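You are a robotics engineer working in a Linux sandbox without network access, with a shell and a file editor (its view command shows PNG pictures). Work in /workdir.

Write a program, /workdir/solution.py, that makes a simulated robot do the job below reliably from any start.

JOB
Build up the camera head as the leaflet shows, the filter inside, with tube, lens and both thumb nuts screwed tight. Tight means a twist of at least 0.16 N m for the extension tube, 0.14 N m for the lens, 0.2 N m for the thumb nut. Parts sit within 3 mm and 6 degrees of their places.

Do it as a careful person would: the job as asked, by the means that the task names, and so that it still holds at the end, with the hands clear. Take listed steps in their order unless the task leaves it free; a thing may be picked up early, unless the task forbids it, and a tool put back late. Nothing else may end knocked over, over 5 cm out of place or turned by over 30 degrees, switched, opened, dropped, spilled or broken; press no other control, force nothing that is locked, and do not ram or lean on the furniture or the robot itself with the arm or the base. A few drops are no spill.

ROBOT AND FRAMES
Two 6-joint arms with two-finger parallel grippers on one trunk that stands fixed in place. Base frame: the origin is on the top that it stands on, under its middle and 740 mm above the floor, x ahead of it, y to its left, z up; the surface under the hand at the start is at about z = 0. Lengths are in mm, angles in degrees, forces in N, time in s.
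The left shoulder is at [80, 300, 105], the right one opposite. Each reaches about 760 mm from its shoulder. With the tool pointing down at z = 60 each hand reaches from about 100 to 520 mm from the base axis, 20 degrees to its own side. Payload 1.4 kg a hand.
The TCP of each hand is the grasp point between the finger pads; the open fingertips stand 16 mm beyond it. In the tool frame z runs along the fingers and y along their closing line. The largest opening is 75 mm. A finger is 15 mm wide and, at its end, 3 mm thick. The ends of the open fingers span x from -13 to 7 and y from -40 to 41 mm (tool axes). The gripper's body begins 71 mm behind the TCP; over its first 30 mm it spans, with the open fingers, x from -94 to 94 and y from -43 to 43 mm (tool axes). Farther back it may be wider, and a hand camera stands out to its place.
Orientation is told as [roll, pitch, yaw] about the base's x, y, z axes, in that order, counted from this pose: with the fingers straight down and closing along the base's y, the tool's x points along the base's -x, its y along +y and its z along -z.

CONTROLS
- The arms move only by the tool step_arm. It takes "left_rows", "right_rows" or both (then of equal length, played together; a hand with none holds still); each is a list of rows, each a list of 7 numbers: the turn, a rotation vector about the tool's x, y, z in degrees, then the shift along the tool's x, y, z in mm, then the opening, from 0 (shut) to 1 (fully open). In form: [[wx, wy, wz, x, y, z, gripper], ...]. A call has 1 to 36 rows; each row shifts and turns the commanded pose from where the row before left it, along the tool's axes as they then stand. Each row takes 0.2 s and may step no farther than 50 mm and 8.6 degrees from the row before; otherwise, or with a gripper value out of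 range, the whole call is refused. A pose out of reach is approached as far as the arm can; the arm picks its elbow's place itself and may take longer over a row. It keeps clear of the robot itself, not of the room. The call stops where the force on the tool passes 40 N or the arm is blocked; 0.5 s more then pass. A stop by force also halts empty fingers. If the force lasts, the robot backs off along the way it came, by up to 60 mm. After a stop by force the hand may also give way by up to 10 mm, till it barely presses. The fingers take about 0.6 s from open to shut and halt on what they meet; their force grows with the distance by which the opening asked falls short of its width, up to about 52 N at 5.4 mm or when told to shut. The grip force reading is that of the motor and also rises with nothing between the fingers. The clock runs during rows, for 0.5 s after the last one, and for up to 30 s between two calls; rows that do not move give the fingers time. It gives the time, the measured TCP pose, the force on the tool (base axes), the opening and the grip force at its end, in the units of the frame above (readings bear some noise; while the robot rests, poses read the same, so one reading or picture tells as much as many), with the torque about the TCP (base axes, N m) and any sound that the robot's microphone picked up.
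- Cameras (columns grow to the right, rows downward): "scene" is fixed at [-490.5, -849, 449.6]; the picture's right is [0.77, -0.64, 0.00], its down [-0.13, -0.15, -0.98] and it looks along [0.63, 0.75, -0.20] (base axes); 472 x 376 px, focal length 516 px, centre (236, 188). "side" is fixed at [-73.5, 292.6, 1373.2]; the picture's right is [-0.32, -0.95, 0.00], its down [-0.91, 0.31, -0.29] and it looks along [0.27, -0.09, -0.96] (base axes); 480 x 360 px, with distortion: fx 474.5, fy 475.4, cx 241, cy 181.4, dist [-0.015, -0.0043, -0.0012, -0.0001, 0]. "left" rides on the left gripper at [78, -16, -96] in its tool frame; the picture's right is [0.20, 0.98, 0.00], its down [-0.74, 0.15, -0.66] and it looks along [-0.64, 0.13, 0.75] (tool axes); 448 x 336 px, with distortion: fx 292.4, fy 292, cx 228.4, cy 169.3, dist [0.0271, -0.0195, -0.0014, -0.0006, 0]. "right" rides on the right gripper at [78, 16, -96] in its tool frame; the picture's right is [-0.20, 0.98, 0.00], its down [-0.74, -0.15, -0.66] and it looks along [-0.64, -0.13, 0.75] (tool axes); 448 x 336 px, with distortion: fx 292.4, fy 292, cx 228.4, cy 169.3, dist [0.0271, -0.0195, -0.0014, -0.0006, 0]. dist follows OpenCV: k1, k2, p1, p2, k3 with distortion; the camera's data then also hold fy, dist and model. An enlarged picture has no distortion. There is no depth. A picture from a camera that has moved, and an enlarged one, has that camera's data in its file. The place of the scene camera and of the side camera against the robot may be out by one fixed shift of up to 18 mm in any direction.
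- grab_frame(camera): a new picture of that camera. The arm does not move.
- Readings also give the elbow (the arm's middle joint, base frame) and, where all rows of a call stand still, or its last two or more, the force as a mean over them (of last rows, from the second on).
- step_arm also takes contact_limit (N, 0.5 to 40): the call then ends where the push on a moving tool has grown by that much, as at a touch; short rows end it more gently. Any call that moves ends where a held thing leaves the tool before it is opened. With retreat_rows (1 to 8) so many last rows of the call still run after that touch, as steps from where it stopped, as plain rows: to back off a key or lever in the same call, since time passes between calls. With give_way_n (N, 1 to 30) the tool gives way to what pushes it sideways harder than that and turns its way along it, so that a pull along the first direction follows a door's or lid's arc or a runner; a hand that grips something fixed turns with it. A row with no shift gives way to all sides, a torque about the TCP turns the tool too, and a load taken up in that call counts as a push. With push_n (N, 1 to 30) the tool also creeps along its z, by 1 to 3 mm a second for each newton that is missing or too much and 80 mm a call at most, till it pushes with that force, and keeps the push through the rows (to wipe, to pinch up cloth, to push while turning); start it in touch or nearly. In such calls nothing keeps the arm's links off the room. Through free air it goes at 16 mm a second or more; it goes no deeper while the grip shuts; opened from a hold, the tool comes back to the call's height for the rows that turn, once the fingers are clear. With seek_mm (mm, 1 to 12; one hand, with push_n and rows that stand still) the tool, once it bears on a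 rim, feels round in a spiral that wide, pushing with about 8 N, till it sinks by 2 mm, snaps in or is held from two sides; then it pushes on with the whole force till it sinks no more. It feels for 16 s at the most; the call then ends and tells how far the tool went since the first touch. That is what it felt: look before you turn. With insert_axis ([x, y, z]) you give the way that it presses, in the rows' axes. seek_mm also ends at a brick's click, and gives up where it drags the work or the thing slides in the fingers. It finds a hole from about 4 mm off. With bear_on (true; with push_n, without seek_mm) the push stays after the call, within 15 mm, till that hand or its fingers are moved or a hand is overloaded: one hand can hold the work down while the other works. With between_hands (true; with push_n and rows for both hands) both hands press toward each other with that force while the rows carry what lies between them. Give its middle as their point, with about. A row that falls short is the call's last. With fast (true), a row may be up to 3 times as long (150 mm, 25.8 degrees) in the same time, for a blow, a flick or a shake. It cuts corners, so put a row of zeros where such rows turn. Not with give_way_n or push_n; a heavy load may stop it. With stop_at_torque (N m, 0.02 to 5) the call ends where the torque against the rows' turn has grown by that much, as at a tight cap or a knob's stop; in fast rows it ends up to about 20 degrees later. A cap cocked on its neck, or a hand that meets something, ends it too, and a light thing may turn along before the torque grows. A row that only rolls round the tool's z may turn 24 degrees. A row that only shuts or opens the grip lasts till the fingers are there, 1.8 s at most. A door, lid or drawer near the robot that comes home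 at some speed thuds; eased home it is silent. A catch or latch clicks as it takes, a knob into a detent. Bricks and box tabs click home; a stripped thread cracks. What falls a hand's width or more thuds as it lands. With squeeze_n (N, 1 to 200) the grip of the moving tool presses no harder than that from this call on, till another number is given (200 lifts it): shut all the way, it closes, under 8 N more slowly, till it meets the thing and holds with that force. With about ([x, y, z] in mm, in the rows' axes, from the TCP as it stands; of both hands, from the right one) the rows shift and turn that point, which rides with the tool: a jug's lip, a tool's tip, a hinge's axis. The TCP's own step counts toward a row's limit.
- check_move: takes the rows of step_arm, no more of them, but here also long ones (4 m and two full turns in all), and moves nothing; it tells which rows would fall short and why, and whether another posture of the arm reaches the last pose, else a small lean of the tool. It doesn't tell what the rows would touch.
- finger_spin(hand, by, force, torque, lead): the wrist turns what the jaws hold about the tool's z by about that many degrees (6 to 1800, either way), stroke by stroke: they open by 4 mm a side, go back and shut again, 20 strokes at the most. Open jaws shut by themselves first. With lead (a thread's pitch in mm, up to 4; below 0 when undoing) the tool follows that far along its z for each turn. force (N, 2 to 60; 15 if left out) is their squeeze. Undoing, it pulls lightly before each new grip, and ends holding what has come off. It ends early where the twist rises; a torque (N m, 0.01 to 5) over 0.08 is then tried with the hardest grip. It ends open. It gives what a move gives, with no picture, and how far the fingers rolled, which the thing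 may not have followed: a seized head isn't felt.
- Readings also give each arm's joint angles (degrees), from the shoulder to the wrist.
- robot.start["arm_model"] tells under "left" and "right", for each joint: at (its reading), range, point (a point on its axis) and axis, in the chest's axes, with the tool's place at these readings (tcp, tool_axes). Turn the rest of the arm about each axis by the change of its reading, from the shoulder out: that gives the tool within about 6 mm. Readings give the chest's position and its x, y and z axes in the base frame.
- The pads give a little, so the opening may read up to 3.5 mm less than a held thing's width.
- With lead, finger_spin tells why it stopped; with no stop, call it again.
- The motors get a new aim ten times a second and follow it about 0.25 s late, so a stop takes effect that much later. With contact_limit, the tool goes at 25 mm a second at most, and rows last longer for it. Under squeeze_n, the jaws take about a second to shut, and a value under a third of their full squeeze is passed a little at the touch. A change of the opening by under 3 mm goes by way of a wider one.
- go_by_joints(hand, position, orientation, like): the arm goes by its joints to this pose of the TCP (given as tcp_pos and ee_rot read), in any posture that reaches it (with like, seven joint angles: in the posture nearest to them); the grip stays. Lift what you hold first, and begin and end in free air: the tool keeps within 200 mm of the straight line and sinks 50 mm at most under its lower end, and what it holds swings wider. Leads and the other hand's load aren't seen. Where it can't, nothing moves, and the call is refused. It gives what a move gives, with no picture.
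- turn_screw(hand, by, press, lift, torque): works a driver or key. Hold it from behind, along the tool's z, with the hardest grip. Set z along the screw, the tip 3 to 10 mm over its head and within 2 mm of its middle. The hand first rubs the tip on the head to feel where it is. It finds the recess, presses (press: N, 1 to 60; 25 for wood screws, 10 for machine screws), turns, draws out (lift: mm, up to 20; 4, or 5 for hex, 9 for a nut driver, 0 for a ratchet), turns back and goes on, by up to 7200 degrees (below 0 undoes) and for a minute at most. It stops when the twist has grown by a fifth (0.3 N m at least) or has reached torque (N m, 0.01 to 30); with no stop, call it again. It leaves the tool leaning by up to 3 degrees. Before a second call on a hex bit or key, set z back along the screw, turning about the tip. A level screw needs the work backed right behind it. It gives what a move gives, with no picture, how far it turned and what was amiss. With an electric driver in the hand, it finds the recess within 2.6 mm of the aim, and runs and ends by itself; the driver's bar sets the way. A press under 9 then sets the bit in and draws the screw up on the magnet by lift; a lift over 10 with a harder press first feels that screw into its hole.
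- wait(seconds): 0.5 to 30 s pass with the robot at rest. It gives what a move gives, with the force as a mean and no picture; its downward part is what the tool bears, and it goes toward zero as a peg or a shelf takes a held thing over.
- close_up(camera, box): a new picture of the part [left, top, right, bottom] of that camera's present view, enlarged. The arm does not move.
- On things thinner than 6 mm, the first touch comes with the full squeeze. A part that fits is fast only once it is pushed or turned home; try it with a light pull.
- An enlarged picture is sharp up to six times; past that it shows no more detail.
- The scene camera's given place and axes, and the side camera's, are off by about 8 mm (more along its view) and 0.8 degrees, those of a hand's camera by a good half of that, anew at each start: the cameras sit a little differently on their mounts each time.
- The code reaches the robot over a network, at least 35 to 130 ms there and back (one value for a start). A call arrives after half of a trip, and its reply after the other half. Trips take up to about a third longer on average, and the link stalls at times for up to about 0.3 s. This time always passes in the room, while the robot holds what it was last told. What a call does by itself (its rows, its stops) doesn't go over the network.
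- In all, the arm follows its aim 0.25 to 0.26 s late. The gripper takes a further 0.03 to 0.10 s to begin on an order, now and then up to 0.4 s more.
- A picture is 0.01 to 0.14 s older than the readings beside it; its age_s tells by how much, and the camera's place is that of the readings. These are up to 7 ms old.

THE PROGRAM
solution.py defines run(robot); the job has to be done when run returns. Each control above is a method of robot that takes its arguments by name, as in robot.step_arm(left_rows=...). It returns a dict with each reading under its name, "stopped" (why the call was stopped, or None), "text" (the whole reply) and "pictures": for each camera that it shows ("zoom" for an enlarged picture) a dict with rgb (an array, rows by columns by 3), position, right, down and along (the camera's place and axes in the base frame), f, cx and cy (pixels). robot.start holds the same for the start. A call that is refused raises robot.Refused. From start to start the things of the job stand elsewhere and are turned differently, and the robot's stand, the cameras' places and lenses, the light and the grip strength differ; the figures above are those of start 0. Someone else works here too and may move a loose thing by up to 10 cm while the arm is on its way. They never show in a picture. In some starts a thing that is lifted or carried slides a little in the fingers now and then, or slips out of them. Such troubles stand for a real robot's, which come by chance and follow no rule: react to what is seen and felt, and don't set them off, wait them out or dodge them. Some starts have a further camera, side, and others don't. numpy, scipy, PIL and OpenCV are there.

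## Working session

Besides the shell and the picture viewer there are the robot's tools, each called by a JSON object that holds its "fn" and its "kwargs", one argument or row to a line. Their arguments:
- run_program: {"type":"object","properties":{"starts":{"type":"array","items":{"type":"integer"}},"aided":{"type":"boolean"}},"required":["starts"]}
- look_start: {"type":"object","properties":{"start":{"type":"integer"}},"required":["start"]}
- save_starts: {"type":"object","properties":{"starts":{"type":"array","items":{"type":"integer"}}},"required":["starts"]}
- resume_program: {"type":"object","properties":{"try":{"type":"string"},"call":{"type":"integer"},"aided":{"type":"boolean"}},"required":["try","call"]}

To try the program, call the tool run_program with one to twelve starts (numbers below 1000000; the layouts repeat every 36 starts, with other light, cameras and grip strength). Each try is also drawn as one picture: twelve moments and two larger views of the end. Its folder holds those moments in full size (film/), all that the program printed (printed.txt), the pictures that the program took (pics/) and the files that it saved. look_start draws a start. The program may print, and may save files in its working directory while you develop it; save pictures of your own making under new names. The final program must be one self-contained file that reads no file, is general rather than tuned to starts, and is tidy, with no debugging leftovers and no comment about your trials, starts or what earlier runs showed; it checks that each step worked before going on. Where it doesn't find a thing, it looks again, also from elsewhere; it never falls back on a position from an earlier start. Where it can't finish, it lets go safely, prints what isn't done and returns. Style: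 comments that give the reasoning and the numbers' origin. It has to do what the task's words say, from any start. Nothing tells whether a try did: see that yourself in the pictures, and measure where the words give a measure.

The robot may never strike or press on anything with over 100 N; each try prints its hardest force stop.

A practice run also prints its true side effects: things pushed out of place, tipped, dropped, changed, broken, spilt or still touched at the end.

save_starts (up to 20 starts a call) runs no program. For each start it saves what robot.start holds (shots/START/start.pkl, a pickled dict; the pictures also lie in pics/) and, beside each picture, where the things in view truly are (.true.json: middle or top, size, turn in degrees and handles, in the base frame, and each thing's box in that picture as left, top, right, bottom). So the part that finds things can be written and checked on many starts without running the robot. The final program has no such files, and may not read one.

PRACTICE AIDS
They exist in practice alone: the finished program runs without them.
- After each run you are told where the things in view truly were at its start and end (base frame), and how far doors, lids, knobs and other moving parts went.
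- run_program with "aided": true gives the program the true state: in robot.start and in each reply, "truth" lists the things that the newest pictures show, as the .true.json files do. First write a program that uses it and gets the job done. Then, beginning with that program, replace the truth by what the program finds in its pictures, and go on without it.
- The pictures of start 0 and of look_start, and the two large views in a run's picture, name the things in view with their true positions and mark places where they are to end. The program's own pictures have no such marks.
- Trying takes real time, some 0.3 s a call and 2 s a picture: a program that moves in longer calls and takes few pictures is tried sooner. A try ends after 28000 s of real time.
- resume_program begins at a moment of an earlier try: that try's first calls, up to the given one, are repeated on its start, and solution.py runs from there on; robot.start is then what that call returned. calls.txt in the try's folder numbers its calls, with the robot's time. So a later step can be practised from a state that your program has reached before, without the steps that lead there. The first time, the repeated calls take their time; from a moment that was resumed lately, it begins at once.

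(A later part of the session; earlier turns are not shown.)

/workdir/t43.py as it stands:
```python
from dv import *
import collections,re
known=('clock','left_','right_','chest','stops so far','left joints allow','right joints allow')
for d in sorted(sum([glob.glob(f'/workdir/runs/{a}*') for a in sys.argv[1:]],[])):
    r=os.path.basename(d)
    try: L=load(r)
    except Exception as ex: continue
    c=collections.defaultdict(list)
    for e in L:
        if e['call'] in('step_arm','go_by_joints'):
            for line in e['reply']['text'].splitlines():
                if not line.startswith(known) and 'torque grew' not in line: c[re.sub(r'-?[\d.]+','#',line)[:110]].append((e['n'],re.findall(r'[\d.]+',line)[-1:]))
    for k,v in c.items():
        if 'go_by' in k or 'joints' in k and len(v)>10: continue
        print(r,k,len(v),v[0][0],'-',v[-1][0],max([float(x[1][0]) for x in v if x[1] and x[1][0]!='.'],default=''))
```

{"fn": "run_program", "kwargs": {
  "starts": [880249,547699,823280,565106,112648,286132,467362,658529,815577,965406,579870,128381]
}}

```text
start 880249: the program ran to its end; ended at 1716 s after 722 calls; force stops 0; side effects: none; picture: runs/041_start880249/film.png
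truly, at the start (base frame, mm): red filter middle [368.0, 76.0, 5.0], turned 81.0 degrees; ring light middle [252.0, -320.0, 17.0], turned -164.0 degrees; spacer middle [317.0, 92.0, 28.0], turned 136.0 degrees; spacer middle [256.0, 78.0, 28.0], turned 76.0 degrees; extension tube middle [224.0, -89.0, 9.0], turned -176.0 degrees; lens middle [169.0, 92.0, 19.0], turned 72.0 degrees; thumb nut middle [424.0, -98.0, 8.0], turned -118.0 degrees; thumb nut middle [281.0, 32.0, 8.0], turned -43.0 degrees; optics board middle [320.0, 220.0, 11.0], turned -90.0 degrees; light rest middle [295.0, -269.0, 6.0], turned -107.0 degrees; leaflet middle [606.0, -107.0, 133.0], turned -98.0 degrees; box of nitrile gloves middle [640.0, 530.0, 33.0], turned -86.0 degrees
truly, at the end (base frame, mm): red filter middle [320.0, 0.0, 59.0], turned -118.0 degrees; ring light middle [320.0, 0.0, 116.0], turned 90.0 degrees; spacer middle [320.0, -56.0, 80.0], turned 179.0 degrees; spacer middle [320.0, 56.0, 80.0], turned -3.0 degrees; extension tube middle [320.0, 0.0, 65.0], turned -169.0 degrees; lens middle [320.0, 0.0, 88.0], turned 34.0 degrees; thumb nut middle [320.0, 56.0, 125.0], turned -124.0 degrees; thumb nut middle [320.0, -56.0, 125.0], turned -81.0 degrees; optics board middle [320.0, 220.0, 11.0], turned -90.0 degrees; light rest middle [295.0, -269.0, 6.0], turned -107.0 degrees
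the left arm stopped in row 21 (left hand): the held thing left the tool; the commanded pose is now the measured one; trying again
[722 1716s] end real 1453.34 cpu 176.90

start 547699: the program ran to its end; ended at 1654 s after 676 calls; force stops 0; side effects: none; picture: runs/041_start547699/film.png
truly, at the start (base frame, mm): red filter middle [208.0, 116.0, 5.0], turned -178.0 degrees; ring light middle [195.0, -18.0, 8.0], turned 0.0 degrees; spacer middle [147.0, 240.0, 28.0], turned 43.0 degrees; spacer middle [166.0, 123.0, 7.0], turned 153.0 degrees; extension tube middle [377.0, 24.0, 9.0], turned -9.0 degrees; lens middle [355.0, 380.0, 25.0], turned -117.0 degrees; thumb nut middle [133.0, -92.0, 8.0], turned -57.0 degrees; thumb nut middle [198.0, 56.0, 8.0], turned 68.0 degrees; optics board middle [360.0, 309.0, 11.0], turned -98.0 degrees; light rest middle [360.0, -120.0, 6.0], turned -90.0 degrees; leaflet middle [570.0, 15.0, 133.0], turned -95.0 degrees; box of nitrile gloves middle [640.0, 630.0, 33.0], turned -86.0 degrees
truly, at the end (base frame, mm): red filter middle [320.0, 100.0, 59.0], turned 157.0 degrees; ring light middle [320.0, 100.0, 116.0], turned -90.0 degrees; spacer middle [320.0, 156.0, 80.0], turned -167.0 degrees; spacer middle [321.0, 44.0, 80.0], turned 65.0 degrees; extension tube middle [320.0, 100.0, 65.0], turned -161.0 degrees; lens middle [320.0, 100.0, 88.0], turned 34.0 degrees; thumb nut middle [320.0, 156.0, 125.0], turned 35.0 degrees; thumb nut middle [320.0, 44.0, 125.0], turned 120.0 degrees; optics board middle [360.0, 309.0, 11.0], turned -98.0 degrees
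the extension tube is not where it was; trying again
the spacer does not show where it was put; trying again
[676 1654s] end real 1402.01 cpu 152.08

start 823280: the program ran to its end; ended at 1615 s after 685 calls; force stops 0; side effects: none; picture: runs/041_start823280/film.png
truly, at the start (base frame, mm): red filter middle [357.0, -10.0, 11.0], turned -45.0 degrees; ring light middle [230.0, -132.0, 8.0], turned 138.0 degrees; spacer middle [135.0, 185.0, 28.0], turned 148.0 degrees; spacer middle [440.0, -142.0, 28.0], turned -26.0 degrees; extension tube middle [379.0, 84.0, 13.0], turned 155.0 degrees; lens middle [432.0, -9.0, 19.0], turned 105.0 degrees; thumb nut middle [194.0, -206.0, 8.0], turned 167.0 degrees; thumb nut middle [352.0, -280.0, 8.0], turned -112.0 degrees; optics board middle [328.0, 165.0, 11.0], turned -54.0 degrees; light rest middle [316.0, -166.0, 6.0], turned -69.0 degrees; leaflet middle [580.0, -29.0, 133.0], turned -86.0 degrees; box of nitrile gloves middle [640.0, 530.0, 33.0], turned -86.0 degrees
truly, at the end (base frame, mm): red filter middle [320.0, 0.0, 59.0], turned -135.0 degrees; ring light middle [320.0, 0.0, 116.0], turned 90.0 degrees; spacer middle [320.0, 56.0, 80.0], turned 88.0 degrees; spacer middle [320.0, -56.0, 80.0], turned 14.0 degrees; extension tube middle [320.0, 0.0, 65.0], turned 171.0 degrees; lens middle [320.0, 0.0, 88.0], turned 53.0 degrees; thumb nut middle [320.0, -56.0, 125.0], turned -142.0 degrees; thumb nut middle [320.0, 56.0, 125.0], turned -26.0 degrees; light rest middle [316.0, -166.0, 6.0], turned -69.0 degrees; optics board middle [328.0, 165.0, 11.0], turned -54.0 degrees
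the lens is not where it was; trying again
[685 1615s] end real 1394.36 cpu 152.15

start 565106: the program ran to its end; ended at 1570 s after 664 calls; force stops 0; side effects: none; picture: runs/041_start565106/film.png
truly, at the start (base frame, mm): red filter middle [540.0, 308.0, 5.0], turned -160.0 degrees; ring light middle [298.0, -82.0, 15.0], turned 72.0 degrees; spacer middle [353.0, 139.0, 34.0], turned 82.0 degrees; spacer middle [470.0, -83.0, 28.0], turned -142.0 degrees; extension tube middle [221.0, 210.0, 9.0], turned -29.0 degrees; lens middle [363.0, 287.0, 19.0], turned -97.0 degrees; thumb nut middle [253.0, -342.0, 8.0], turned 127.0 degrees; thumb nut middle [495.0, -333.0, 8.0], turned -31.0 degrees; light rest middle [308.0, -160.0, 6.0], turned -113.0 degrees; optics board middle [349.0, 120.0, 11.0], turned -86.0 degrees; leaflet middle [642.0, -175.0, 133.0], turned -94.0 degrees; box of nitrile gloves middle [690.0, 480.0, 33.0], turned -86.0 degrees
truly, at the end (base frame, mm): red filter middle [370.0, -50.0, 59.0], turned -151.0 degrees; ring light middle [370.0, -50.0, 116.0], turned 90.0 degrees; spacer middle [370.0, 6.0, 80.0], turned 49.0 degrees; spacer middle [370.0, -106.0, 80.0], turned -140.0 degrees; extension tube middle [370.0, -50.0, 65.0], turned -108.0 degrees; lens middle [370.0, -50.0, 88.0], turned -32.0 degrees; thumb nut middle [370.0, 6.0, 125.0], turned -134.0 degrees; thumb nut middle [370.0, -106.0, 125.0], turned 52.0 degrees; light rest middle [308.0, -160.0, 6.0], turned -113.0 degrees; optics board middle [349.0, 120.0, 11.0], turned -86.0 degrees
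[664 1570s] end real 1335.27 cpu 139.77

start 112648: the program ran to its end; ended at 1556 s after 660 calls; force stops 0; side effects: none; picture: runs/041_start112648/film.png
truly, at the start (base frame, mm): red filter middle [412.0, 111.0, 5.0], turned 2.0 degrees; ring light middle [267.0, -212.0, 8.0], turned -176.0 degrees; spacer middle [201.0, 26.0, 28.0], turned -71.0 degrees; spacer middle [442.0, -102.0, 28.0], turned 16.0 degrees; extension tube middle [189.0, -131.0, 9.0], turned -55.0 degrees; lens middle [230.0, -37.0, 19.0], turned -106.0 degrees; thumb nut middle [326.0, 2.0, 8.0], turned 114.0 degrees; thumb nut middle [291.0, -392.0, 8.0], turned -132.0 degrees; light rest middle [360.0, -320.0, 6.0], turned -90.0 degrees; optics board middle [320.0, 120.0, 11.0], turned -90.0 degrees; box of nitrile gloves middle [640.0, 430.0, 33.0], turned -86.0 degrees; leaflet middle [608.0, -24.0, 133.0], turned -84.0 degrees
truly, at the end (base frame, mm): red filter middle [320.0, -100.0, 59.0], turned -36.0 degrees; ring light middle [320.0, -100.0, 116.0], turned -90.0 degrees; spacer middle [320.0, -44.0, 80.0], turned -14.0 degrees; spacer middle [321.0, -156.0, 80.0], turned 8.0 degrees; extension tube middle [320.0, -100.0, 65.0], turned -54.0 degrees; lens middle [320.0, -100.0, 88.0], turned -149.0 degrees; thumb nut middle [320.0, -156.0, 125.0], turned 72.0 degrees; thumb nut middle [320.0, -44.0, 125.0], turned -107.0 degrees; light rest middle [360.0, -320.0, 6.0], turned -90.0 degrees; optics board middle [320.0, 120.0, 11.0], turned -90.0 degrees
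[660 1556s] end real 1320.96 cpu 140.80

start 286132: the program ran to its end; ended at 1549 s after 631 calls; force stops 0; side effects: none; picture: runs/041_start286132/film.png
truly, at the start (base frame, mm): red filter middle [412.0, 111.0, 5.0], turned 2.0 degrees; ring light middle [267.0, -212.0, 8.0], turned -176.0 degrees; spacer middle [201.0, 26.0, 28.0], turned -71.0 degrees; spacer middle [442.0, -102.0, 28.0], turned 16.0 degrees; extension tube middle [189.0, -131.0, 9.0], turned -55.0 degrees; lens middle [230.0, -37.0, 19.0], turned -106.0 degrees; thumb nut middle [326.0, 2.0, 8.0], turned 114.0 degrees; thumb nut middle [291.0, -392.0, 8.0], turned -132.0 degrees; light rest middle [360.0, -320.0, 6.0], turned -90.0 degrees; optics board middle [320.0, 120.0, 11.0], turned -90.0 degrees; box of nitrile gloves middle [640.0, 430.0, 33.0], turned -86.0 degrees; leaflet middle [608.0, -24.0, 133.0], turned -84.0 degrees
truly, at the end (base frame, mm): red filter middle [320.0, -100.0, 59.0], turned -53.0 degrees; ring light middle [320.0, -100.0, 116.0], turned -90.0 degrees; spacer middle [320.0, -44.0, 80.0], turned -119.0 degrees; spacer middle [320.0, -156.0, 80.0], turned 9.0 degrees; extension tube middle [320.0, -100.0, 65.0], turned 81.0 degrees; lens middle [320.0, -100.0, 88.0], turned -146.0 degrees; thumb nut middle [320.0, -156.0, 125.0], turned 80.0 degrees; thumb nut middle [320.0, -44.0, 125.0], turned -22.0 degrees; light rest middle [360.0, -320.0, 6.0], turned -90.0 degrees; optics board middle [320.0, 120.0, 11.0], turned -90.0 degrees
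the ring light is not where it was; trying again
[631 1549s] end real 1303.00 cpu 144.30

start 467362: the program ran to its end; ended at 1744 s after 779 calls; force stops 0; side effects: none; picture: runs/041_start467362/film.png
truly, at the start (base frame, mm): red filter middle [326.0, -122.0, 5.0], turned 29.0 degrees; ring light middle [282.0, -335.0, 8.0], turned -144.0 degrees; spacer middle [447.0, 20.0, 28.0], turned 47.0 degrees; spacer middle [277.0, 163.0, 34.0], turned -147.0 degrees; extension tube middle [470.0, 146.0, 9.0], turned -158.0 degrees; lens middle [234.0, -73.0, 19.0], turned -40.0 degrees; thumb nut middle [321.0, -179.0, 8.0], turned -85.0 degrees; thumb nut middle [418.0, -100.0, 8.0], turned -138.0 degrees; light rest middle [389.0, -238.0, 6.0], turned -104.0 degrees; optics board middle [336.0, 180.0, 11.0], turned -101.0 degrees; leaflet middle [635.0, -148.0, 133.0], turned -95.0 degrees; box of nitrile gloves middle [690.0, 480.0, 33.0], turned -86.0 degrees
truly, at the end (base frame, mm): red filter middle [370.0, -50.0, 59.0], turned 29.0 degrees; ring light middle [370.0, -50.0, 116.0], turned -90.0 degrees; spacer middle [370.0, -106.0, 80.0], turned 88.0 degrees; spacer middle [370.0, 6.0, 80.0], turned 173.0 degrees; extension tube middle [370.0, -50.0, 65.0], turned 122.0 degrees; lens middle [370.0, -50.0, 88.0], turned 66.0 degrees; thumb nut middle [370.0, 6.0, 125.0], turned -119.0 degrees; thumb nut middle [370.0, -106.0, 125.0], turned 32.0 degrees; light rest middle [389.0, -238.0, 6.0], turned -104.0 degrees; optics board middle [336.0, 180.0, 11.0], turned -101.0 degrees
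the ring light is not where it was; trying again
[779 1744s] end real 1440.00 cpu 154.42

start 658529: the program ran to its end; ended at 1664 s after 662 calls; force stops 0; side effects: none; picture: runs/041_start658529/film.png
truly, at the start (base frame, mm): red filter middle [431.0, 589.0, 5.0], turned 9.0 degrees; ring light middle [384.0, 124.0, 16.0], turned 55.0 degrees; spacer middle [407.0, 509.0, 28.0], turned -127.0 degrees; spacer middle [274.0, 433.0, 34.0], turned 46.0 degrees; extension tube middle [203.0, 178.0, 9.0], turned -95.0 degrees; lens middle [305.0, 276.0, 19.0], turned 144.0 degrees; thumb nut middle [351.0, -136.0, 8.0], turned 178.0 degrees; thumb nut middle [286.0, 126.0, 8.0], turned -11.0 degrees; optics board middle [304.0, 430.0, 11.0], turned -85.0 degrees; light rest middle [357.0, 44.0, 6.0], turned -98.0 degrees
truly, at the end (base frame, mm): red filter middle [370.0, 200.0, 59.0], turned 93.0 degrees; ring light middle [370.0, 200.0, 116.0], turned -90.0 degrees; spacer middle [370.0, 256.0, 80.0], turned -136.0 degrees; spacer middle [370.0, 144.0, 80.0], turned 54.0 degrees; extension tube middle [370.0, 200.0, 65.0], turned 176.0 degrees; lens middle [370.0, 200.0, 88.0], turned 140.0 degrees; thumb nut middle [370.0, 256.0, 125.0], turned 170.0 degrees; thumb nut middle [370.0, 144.0, 125.0], turned 44.0 degrees; optics board middle [304.0, 430.0, 11.0], turned -85.0 degrees
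the ring light is not where it was; trying again
[662 1664s] end real 1416.28 cpu 167.66

start 815577: the program ran to its end; ended at 1600 s after 626 calls; force stops 0; side effects: none; picture: runs/041_start815577/film.png
truly, at the start (base frame, mm): red filter middle [277.0, 186.0, 11.0], turned -94.0 degrees; ring light middle [342.0, -498.0, 15.0], turned 85.0 degrees; spacer middle [452.0, -81.0, 28.0], turned 41.0 degrees; spacer middle [262.0, -52.0, 28.0], turned -2.0 degrees; extension tube middle [327.0, -65.0, 9.0], turned -179.0 degrees; lens middle [535.0, 180.0, 19.0], turned 15.0 degrees; thumb nut middle [156.0, -107.0, 8.0], turned 15.0 degrees; thumb nut middle [443.0, -172.0, 8.0], turned -109.0 degrees; light rest middle [332.0, -394.0, 6.0], turned -78.0 degrees; optics board middle [330.0, 114.0, 11.0], turned -90.0 degrees; leaflet middle [644.0, -121.0, 133.0], turned -82.0 degrees; box of nitrile gloves middle [690.0, 380.0, 33.0], turned -86.0 degrees
truly, at the end (base frame, mm): red filter middle [370.0, -150.0, 59.0], turned -48.0 degrees; ring light middle [370.0, -150.0, 116.0], turned -90.0 degrees; spacer middle [369.0, -206.0, 80.0], turned 62.0 degrees; spacer middle [371.0, -94.0, 80.0], turned 18.0 degrees; extension tube middle [370.0, -150.0, 65.0], turned 177.0 degrees; lens middle [370.0, -150.0, 88.0], turned 25.0 degrees; thumb nut middle [370.0, -94.0, 125.0], turned 39.0 degrees; thumb nut middle [370.0, -206.0, 125.0], turned 74.0 degrees; light rest middle [332.0, -394.0, 6.0], turned -78.0 degrees; optics board middle [330.0, 114.0, 11.0], turned -90.0 degrees
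[626 1600s] end real 1383.28 cpu 161.33

start 965406: the program ran to its end; ended at 1749 s after 743 calls; force stops 0; side effects: none; picture: runs/041_start965406/film.png
truly, at the start (base frame, mm): red filter middle [412.0, 453.0, 5.0], turned -9.0 degrees; ring light middle [187.0, 31.0, 10.0], turned 146.0 degrees; spacer middle [296.0, 78.0, 28.0], turned 175.0 degrees; spacer middle [494.0, 103.0, 28.0], turned 141.0 degrees; extension tube middle [540.0, 163.0, 9.0], turned 119.0 degrees; lens middle [242.0, 383.0, 19.0], turned 40.0 degrees; thumb nut middle [381.0, 51.0, 8.0], turned 116.0 degrees; thumb nut middle [2.0, 97.0, 8.0], turned -165.0 degrees; optics board middle [523.0, 283.0, 11.0], turned -135.0 degrees; leaflet middle [593.0, -49.0, 133.0], turned -143.0 degrees; light rest middle [234.0, -10.0, 6.0], turned -96.0 degrees
truly, at the end (base frame, mm): red filter middle [368.0, 128.0, 59.0], turned 127.0 degrees; ring light middle [368.0, 128.0, 116.0], turned 45.0 degrees; spacer middle [328.0, 88.0, 80.0], turned -152.0 degrees; spacer middle [408.0, 167.0, 80.0], turned 114.0 degrees; extension tube middle [368.0, 127.0, 65.0], turned 162.0 degrees; lens middle [368.0, 127.0, 88.0], turned -7.0 degrees; thumb nut middle [328.0, 88.0, 125.0], turned 89.0 degrees; thumb nut middle [407.0, 167.0, 125.0], turned 120.0 degrees
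the filter is not where it was; trying again
[743 1749s] end real 1453.76 cpu 164.56

start 579870: the program ran to its end; ended at 1660 s after 671 calls; force stops 0; side effects: none; picture: runs/041_start579870/film.png
truly, at the start (base frame, mm): red filter middle [484.0, 25.0, 5.0], turned 92.0 degrees; ring light middle [256.0, -102.0, 8.0], turned 150.0 degrees; spacer middle [228.0, 21.0, 28.0], turned 130.0 degrees; spacer middle [347.0, 305.0, 28.0], turned -19.0 degrees; extension tube middle [114.0, 21.0, 9.0], turned 146.0 degrees; lens middle [223.0, 146.0, 19.0], turned 24.0 degrees; thumb nut middle [418.0, -6.0, 8.0], turned 23.0 degrees; thumb nut middle [323.0, -264.0, 8.0], turned -135.0 degrees; light rest middle [410.0, -270.0, 6.0], turned -90.0 degrees; optics board middle [370.0, 170.0, 11.0], turned -90.0 degrees; leaflet middle [660.0, -123.0, 133.0], turned -96.0 degrees; box of nitrile gloves middle [690.0, 480.0, 33.0], turned -86.0 degrees
truly, at the end (base frame, mm): red filter middle [370.0, -50.0, 59.0], turned 97.0 degrees; ring light middle [370.0, -50.0, 116.0], turned -90.0 degrees; spacer middle [370.0, -106.0, 80.0], turned 179.0 degrees; spacer middle [371.0, 6.0, 80.0], turned -60.0 degrees; extension tube middle [370.0, -50.0, 65.0], turned 175.0 degrees; lens middle [370.0, -50.0, 88.0], turned 64.0 degrees; thumb nut middle [370.0, -106.0, 125.0], turned -6.0 degrees; thumb nut middle [370.0, 6.0, 125.0], turned -139.0 degrees; light rest middle [410.0, -270.0, 6.0], turned -90.0 degrees; optics board middle [370.0, 170.0, 11.0], turned -90.0 degrees
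the thumb nut does not show where it was put; trying again
[671 1660s] end real 1422.97 cpu 164.22

start 128381: the program ran to its end; ended at 1651 s after 708 calls; force stops 0; side effects: none; picture: runs/041_start128381/film.png
truly, at the start (base frame, mm): red filter middle [293.0, 124.0, 5.0], turned -54.0 degrees; ring light middle [484.0, -106.0, 8.0], turned 84.0 degrees; spacer middle [263.0, 186.0, 28.0], turned -68.0 degrees; spacer middle [280.0, -25.0, 28.0], turned -167.0 degrees; extension tube middle [479.0, 182.0, 13.0], turned -46.0 degrees; lens middle [211.0, 181.0, 19.0], turned -94.0 degrees; thumb nut middle [134.0, -96.0, 8.0], turned 77.0 degrees; thumb nut middle [221.0, -138.0, 8.0], turned -14.0 degrees; optics board middle [413.0, 193.0, 11.0], turned -102.0 degrees; light rest middle [410.0, -170.0, 6.0], turned -90.0 degrees; leaflet middle [647.0, -43.0, 133.0], turned -91.0 degrees; box of nitrile gloves middle [690.0, 580.0, 33.0], turned -86.0 degrees
truly, at the end (base frame, mm): red filter middle [370.0, 50.0, 59.0], turned 104.0 degrees; ring light middle [370.0, 50.0, 116.0], turned 90.0 degrees; spacer middle [370.0, 106.0, 80.0], turned -94.0 degrees; spacer middle [370.0, -6.0, 80.0], turned 147.0 degrees; extension tube middle [370.0, 50.0, 65.0], turned -79.0 degrees; lens middle [370.0, 50.0, 88.0], turned -130.0 degrees; thumb nut middle [370.0, 106.0, 125.0], turned 10.0 degrees; thumb nut middle [370.0, -6.0, 125.0], turned -97.0 degrees; optics board middle [413.0, 192.0, 11.0], turned -102.0 degrees
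[708 1651s] end real 1408.76 cpu 152.67
```

```bash
cd /workdir; grep -n "TROUBLE" runs/041*/notes.txt | cut -c1-170; python3 t43.py 041 2>&1 | cut -c1-200 | head; for r in 547699 579870; do grep -B14 -A12 "does not show where" runs/041_start$r/notes.txt | cut -c1-170; echo; done
```

```text
runs/041_start286132/notes.txt:419:[368 831s] TROUBLE the ring light is not where it was
runs/041_start467362/notes.txt:564:[472 945s] TROUBLE the ring light is not where it was
runs/041_start547699/notes.txt:198:[145 329s] TROUBLE the extension tube is not where it was
runs/041_start547699/notes.txt:469:[437 956s] TROUBLE the spacer does not show where it was put
runs/041_start579870/notes.txt:581:[480 1045s] TROUBLE the thumb nut does not show where it was put
runs/041_start658529/notes.txt:442:[392 918s] TROUBLE the ring light is not where it was
runs/041_start823280/notes.txt:286:[242 543s] TROUBLE the lens is not where it was
runs/041_start880249/notes.txt:211:[171 391s] TROUBLE the left arm stopped in row 21 (left hand): the held thing left the tool; the commanded pose is now the measured one
runs/041_start965406/notes.txt:193:[133 310s] TROUBLE the filter is not where it was
041_start880249 heard: thud 1 170 - 170 
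041_start880249 stopped in row # (left hand): the held thing left the tool; the commanded pose is now the measured one 1 170 - 170 21.0
[424 939s] CHECKPOINT offered spacer
[425 941s] LOWER [-0.13  0.34 79.12] [-1.1, 0.8, 0.7]
[426 942s] LOWER [ 0.02  0.79 74.14] [-1.4, -0.6, 0.6]
[427 944s] LOWER [ 0.16  0.89 65.07] [3.3, -0.5, 2.0]
[428 946s] LOWER [-0.11  0.91 45.89] [1.6, 2.0, 0.3]
[429 948s] LOWER [ 0.    0.8  25.55] [-0.1, -1.2, 1.6]
[430 950s] LOWER [-0.17  0.64  6.52] [0.1, 0.9, 0.9]
[431 951s] LOWER [-0.09  1.6   2.3 ] [-1.2, 0.9, 0.6]
[432 953s] LOWER [-0.46  1.89  2.05] [-5.0, 1.8, 3.3]
[433 954s] LOWER [-1.07  2.14  1.94] [-6.2, 1.9, 3.1]
[434 954s]    fit 434 left SPACER 0.95 77 at [308.5 168.5  53.2] tilt 0.97 moved [ 0.1  0.2 -0.2]
[434 954s] held moved [ 0.18 -0.29  0.13 -0.32 -0.13  0.06]
[434 954s] DOWN [-0.83  2.05  1.71]
[437 956s]    fit 437 left SPACER 0.92 103 at [309.  168.5  54. ] tilt 0.24 moved [ 0.2  0.1 -0.1]
[437 956s] TROUBLE the spacer does not show where it was put
[443 967s]    fit 443 left BASE 0.91 109 at [312.  113.1   0.8] tilt 0.05 moved [-1.3 -0.4  0.8] | learn True chi 2
[444 967s]    fit 444 left SPACER 0.96 118 at [309.9 169.   52.8] tilt 0.50 moved [-0.5 -0.4  1.3]
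[444 967s] CHECKPOINT set 4
[444 967s] CHECKPOINT done 4
[446 972s] plans [('left', np.float64(2.82)), ('right', np.float64(2.67))]
[446 972s] PLAN ring light left True lean 20.00 [ 72.  17. 107.  49. 107.  78.] [ 37.   2. 100.  58.  74. -46.]
[448 982s]    fit 448 left LIGHT 0.90 269 at [194.1 -11.1  -0.3] tilt 0.12 moved [-0.2 -0.3 -0.7]
[450 984s]    fit 450 left LIGHT 0.87 349 at [193.8 -11.1   0.1] tilt 0.08 moved [-0.3  0.   0.4]
[450 984s]       settle [1.06 1.16 1.46] 0.44
[451 985s]       settle [-0.43  0.56  1.35] 0.68
[453 987s]    fit 453 left LIGHT 0.86 359 at [193.9 -11.   -0.2] tilt 0.14 moved [ 0.1  0.1 -0.3]
[453 987s]       settle [-0.35  1.23 -3.02] 0.29

[470 1034s]    fit 470 left NUT 0.72 188 at [ 372.2 -114.   134. ] tilt 1.64 moved [-0.1  0.2  0.2]
[470 1034s] held moved [-0.81 -1.06 -0.58 -0.05  0.15 -0.27]
[470 1034s] OFFER [0.51 0.22 2.84] askew [-1.54 -0.56 -0.11]
[470 1034s] CHECKPOINT offered thumb nut
[471 1036s] LOWER [ 0.89  0.67 12.88] [-1.1, 1.2, 1.0]
[472 1037s] LOWER [ 0.65  0.22 12.4 ] [-5.0, 2.7, -0.4]
[473 1038s] LOWER [ 0.61  0.26 11.98] [-3.6, 2.5, 1.0]
[474 1040s] FELT [ 0.11 -0.14  8.19]
[475 1041s] LOWER [ 0.28 -0.66  6.74] [-3.8, 4.5, 0.9]
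[476 1042s] LOWER [ 0.28 -0.67  6.64] [-2.7, 2.5, 2.8]
[477 1042s]    fit 477 left NUT 0.73 193 at [ 372.9 -112.7  123.9] tilt 8.32 moved [-0.1  1.5 -0.4]
[477 1042s] held moved [-1.79 -5.67 -1.23 -1.36  0.66 -0.46]
[477 1042s] DOWN [ 1.81 -0.52  6.26]
[480 1045s]    fit 480 left NUT 0.74 175 at [ 372.9 -113.1  124.3] tilt 6.86 moved [ 0.2 -0.3  0.1]
[480 1045s] TROUBLE the thumb nut does not show where it was put
[486 1059s]    fit 486 right BASE 0.83 69 at [370.6 -57.    7.6] tilt 1.79 moved [-3.3  1.6  7.6] | learn True chi 4
[487 1059s]    fit 487 right NUT 0.80 176 at [ 372.7 -114.2  124.3] tilt 0.12 moved [0.3 0.3 0.5]
[487 1059s] CHECKPOINT set 6
[489 1064s] STROKES right 15 384.00 224.00
[491 1071s]    fit 491 right BASE 0.88 119 at [374.1 -58.   -0.1] tilt 0.01 moved [ 0.1  0.4 -0.1] | learn True chi 1
[492 1071s]    fit 492 right NUT 0.73 263 at [ 372.9 -114.2  124. ] tilt 0.10 moved [ 0.2  0.  -0.4]
[492 1071s] HEIGHT [ 0.23 -0.45  6.36]
[494 1074s]    fit 494 right BASE 0.87 163 at [374.6 -58.6   1. ] tilt 0.37 moved [ 0.6 -0.1  1. ] | learn True chi 4
[496 1088s] STROKE 159.31 0.06 24.75
[498 1097s] STOPPED stopped in row 4 (right hand): the torque grew by the amount asked; the commanded pose is now the measured one
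[498 1097s] STROKE 17.84 -0.06 24.50
[500 1098s]    fit 500 right NUT 0.81 314 at [ 372.7 -114.8  123.7] tilt 0.08 moved [-0.2 -0.5 -0.3]
```

```bash
cd /workdir; grep "CHECK thumb" runs/041_start880249/notes.txt | head -8; python3 build.py; cp solution.py final_3.py; diff final_2.py solution.py; grep -n -i -E "#DEV|note\(|checkpoint|truth|open\(|pickle|trial|earlier run|debug" solution.py; awk 'length>135' solution.py | wc -l; head -30 solution.py; python3 -m pyflakes solution.py 2>&1 | head -5
```

```text
[114 274s] CHECK thumb nut [420.   -88.     7.33] right
[119 286s] CHECK thumb nut [712.   200.     7.33] left
[121 290s] CHECK thumb nut [704.   440.     7.33] left
[124 296s] CHECK thumb nut [268.    44.     7.33] left
2042 lines
629c629
<         self.unmapped = [Thing(Shape(blocks=[(120, -900, 0, 900, 900, 110), (400, -900, 0, 900, 900, 250)]), frame())]
---
>         self.unmapped = Thing(Shape(blocks=[(120, -900, 0, 900, 900, 110), (400, -900, 0, 900, 900, 250)]), frame())
715c715
<         for thing, berth in [(t, 0) for t in self.cell.things + self.cell.unmapped] + [(t, BERTH) for t in self.other.bodies()]:
---
>         for thing, berth in [(t, 0) for t in self.cell.things + [self.cell.unmapped]] + [(t, BERTH) for t in self.other.bodies()]:
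892a893,909
> class Clutter:
>     """The shape of unknown things on a patch of the map, taken to be a little higher than a box of gloves."""
>     corners = np.array([(*MAP[0, 0], 0), (*MAP[-1, -1], 75)])
> 
>     def __init__(self, patch):
>         self.room = cv2.distanceTransform((~patch).astype(np.uint8), cv2.DIST_L2, 3).clip(0, 99) * MAP_STEP
> 
>     def clear_round(self, place):
>         """Where a part is found there is room to grip it; what was taken for clutter may have been glare."""
>         self.room = np.maximum(self.room, 55 - np.linalg.norm(MAP - place[:2], axis=-1))
> 
>     def distance(self, points):
>         nearest = points.clip(*self.corners)
>         columns, rows, _ = ((nearest - self.corners[0]) / MAP_STEP).round().astype(int).T
>         return np.hypot(self.room[rows, columns], points[:, 2] - nearest[:, 2])
> 
> 
1137a1155,1159
>     def covered(self, height, ignore=()):
>         """Over the map at that height, from 1 where all pictures show something unknown to -1 where all show the bench."""
>         maps = np.array([view.on_map(~view.bench, height, view.silhouette(view.screens(ignore), 2)) for view in self.views])
>         return maps.sum(axis=0) / (abs(maps).sum(axis=0) + 0.3)
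> 
1140,1142c1162
<         known = self.things_of(BOARD, REST) if kind else []
<         maps = np.array([view.on_map(~view.bench, height, view.silhouette(view.screens(known), 2)) for view in self.views])
<         covered = maps.sum(axis=0) / (abs(maps).sum(axis=0) + 0.3)
---
>         covered = self.covered(height, self.things_of(BOARD, REST) if kind else [])
1170c1190,1193
<         self.cell.unmapped.clear()
---
>         # Whatever else shows both low and high over more than a part's breadth stays out of bounds, with 20 mm to spare.
>         bulky = ((self.covered(0) > 0.3) & (self.covered(50) > 0.3)).astype(np.uint8)
>         bulky = cv2.dilate(cv2.erode(bulky, None, iterations=int(36 / MAP_STEP)), None, iterations=int(56 / MAP_STEP))
>         self.cell.unmapped = Thing(Clutter((bulky > 0) & ~by_the_base & (MAP[..., 0] > 120)), frame())
1245a1269
>                         self.cell.unmapped.shape.clear_round(part.middle)
1252c1276
<         return hand is not None and sight_part(hand, part, 12)
---
>         return hand is not None and sight_part(hand, part, 12, either_way=abs(part.pose[2, 2]) < 0.5)
1271a1296,1299
> def end_for_end(thing):
>     return thing.pose @ turned_about(frame(), about(0, 180), thing.shape.middle)
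> 
> 
1314c1342
<         thing.pose = thing.pose @ turned_about(frame(), about(0, 180), kind.shape.middle)
---
>         thing.pose = end_for_end(thing)
1318,1319c1346,1350
< def sight_part(hand, thing, doubt):
<     """Measures a loose part anew; False if it is not within doubt (mm) of where it was."""
---
> def sight_part(hand, thing, doubt, either_way=False):
>     """Measures a loose part anew; False if it is not within doubt (mm) of where it was.
> 
>     With either_way, its ends may have been mixed up: from the side, they fit within a fifth of each other.
>     """
1321a1353,1355
>     if either_way:
>         other = view.measure(thing, doubt, [end_for_end(thing)])
>         fit = other if other.merit > 1.3 * max(fit.merit, 0) else fit
0
"""Builds up the camera head: filter, extension tube, lens, two spacers, ring light, two thumb nuts.

The parts fit with a few tenths of a mm of play, while the arms are read to some mm and degrees only.
So all places are measured with the hand cameras, against the camera base, which is bolted down:

1. Both hands look over the bench, find the base and learn their own errors from it.
2. Each part is found by its colour and measured closely by its edges, however it lies.
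3. For each step a hand and a grip are chosen that have room both at the part and at its seat.
   Where there is none, the part is first set down at a better place.
4. The part is seen again on the way down to it, in the fingers, over its seat and once it is let go.
5. A threaded part is run down to its shoulder, then turned till the twist that is read makes it tight.

When a check fails, the hands put back what they hold, the part is looked for, and the step begins anew.
"""
from dataclasses import dataclass
from functools import cached_property, lru_cache
from itertools import product

import cv2
import numpy as np
from scipy.spatial import ConvexHull
from scipy.spatial.transform import Rotation

# ----------------------------------------------------------------------------
# Frames and kinematics. Poses are 4 x 4 matrices; mm and degrees throughout.
# ----------------------------------------------------------------------------
UP = np.array([0.0, 0.0, 1.0])
TOOL_DOWN = np.diag([-1.0, 1.0, -1.0])
MIRROR = {"left": -1.0, "right": 1.0}
# Link sizes as robot.start["arm_model"] gives them. The fixed third joint of
python3.13: No module named pyflakes
```

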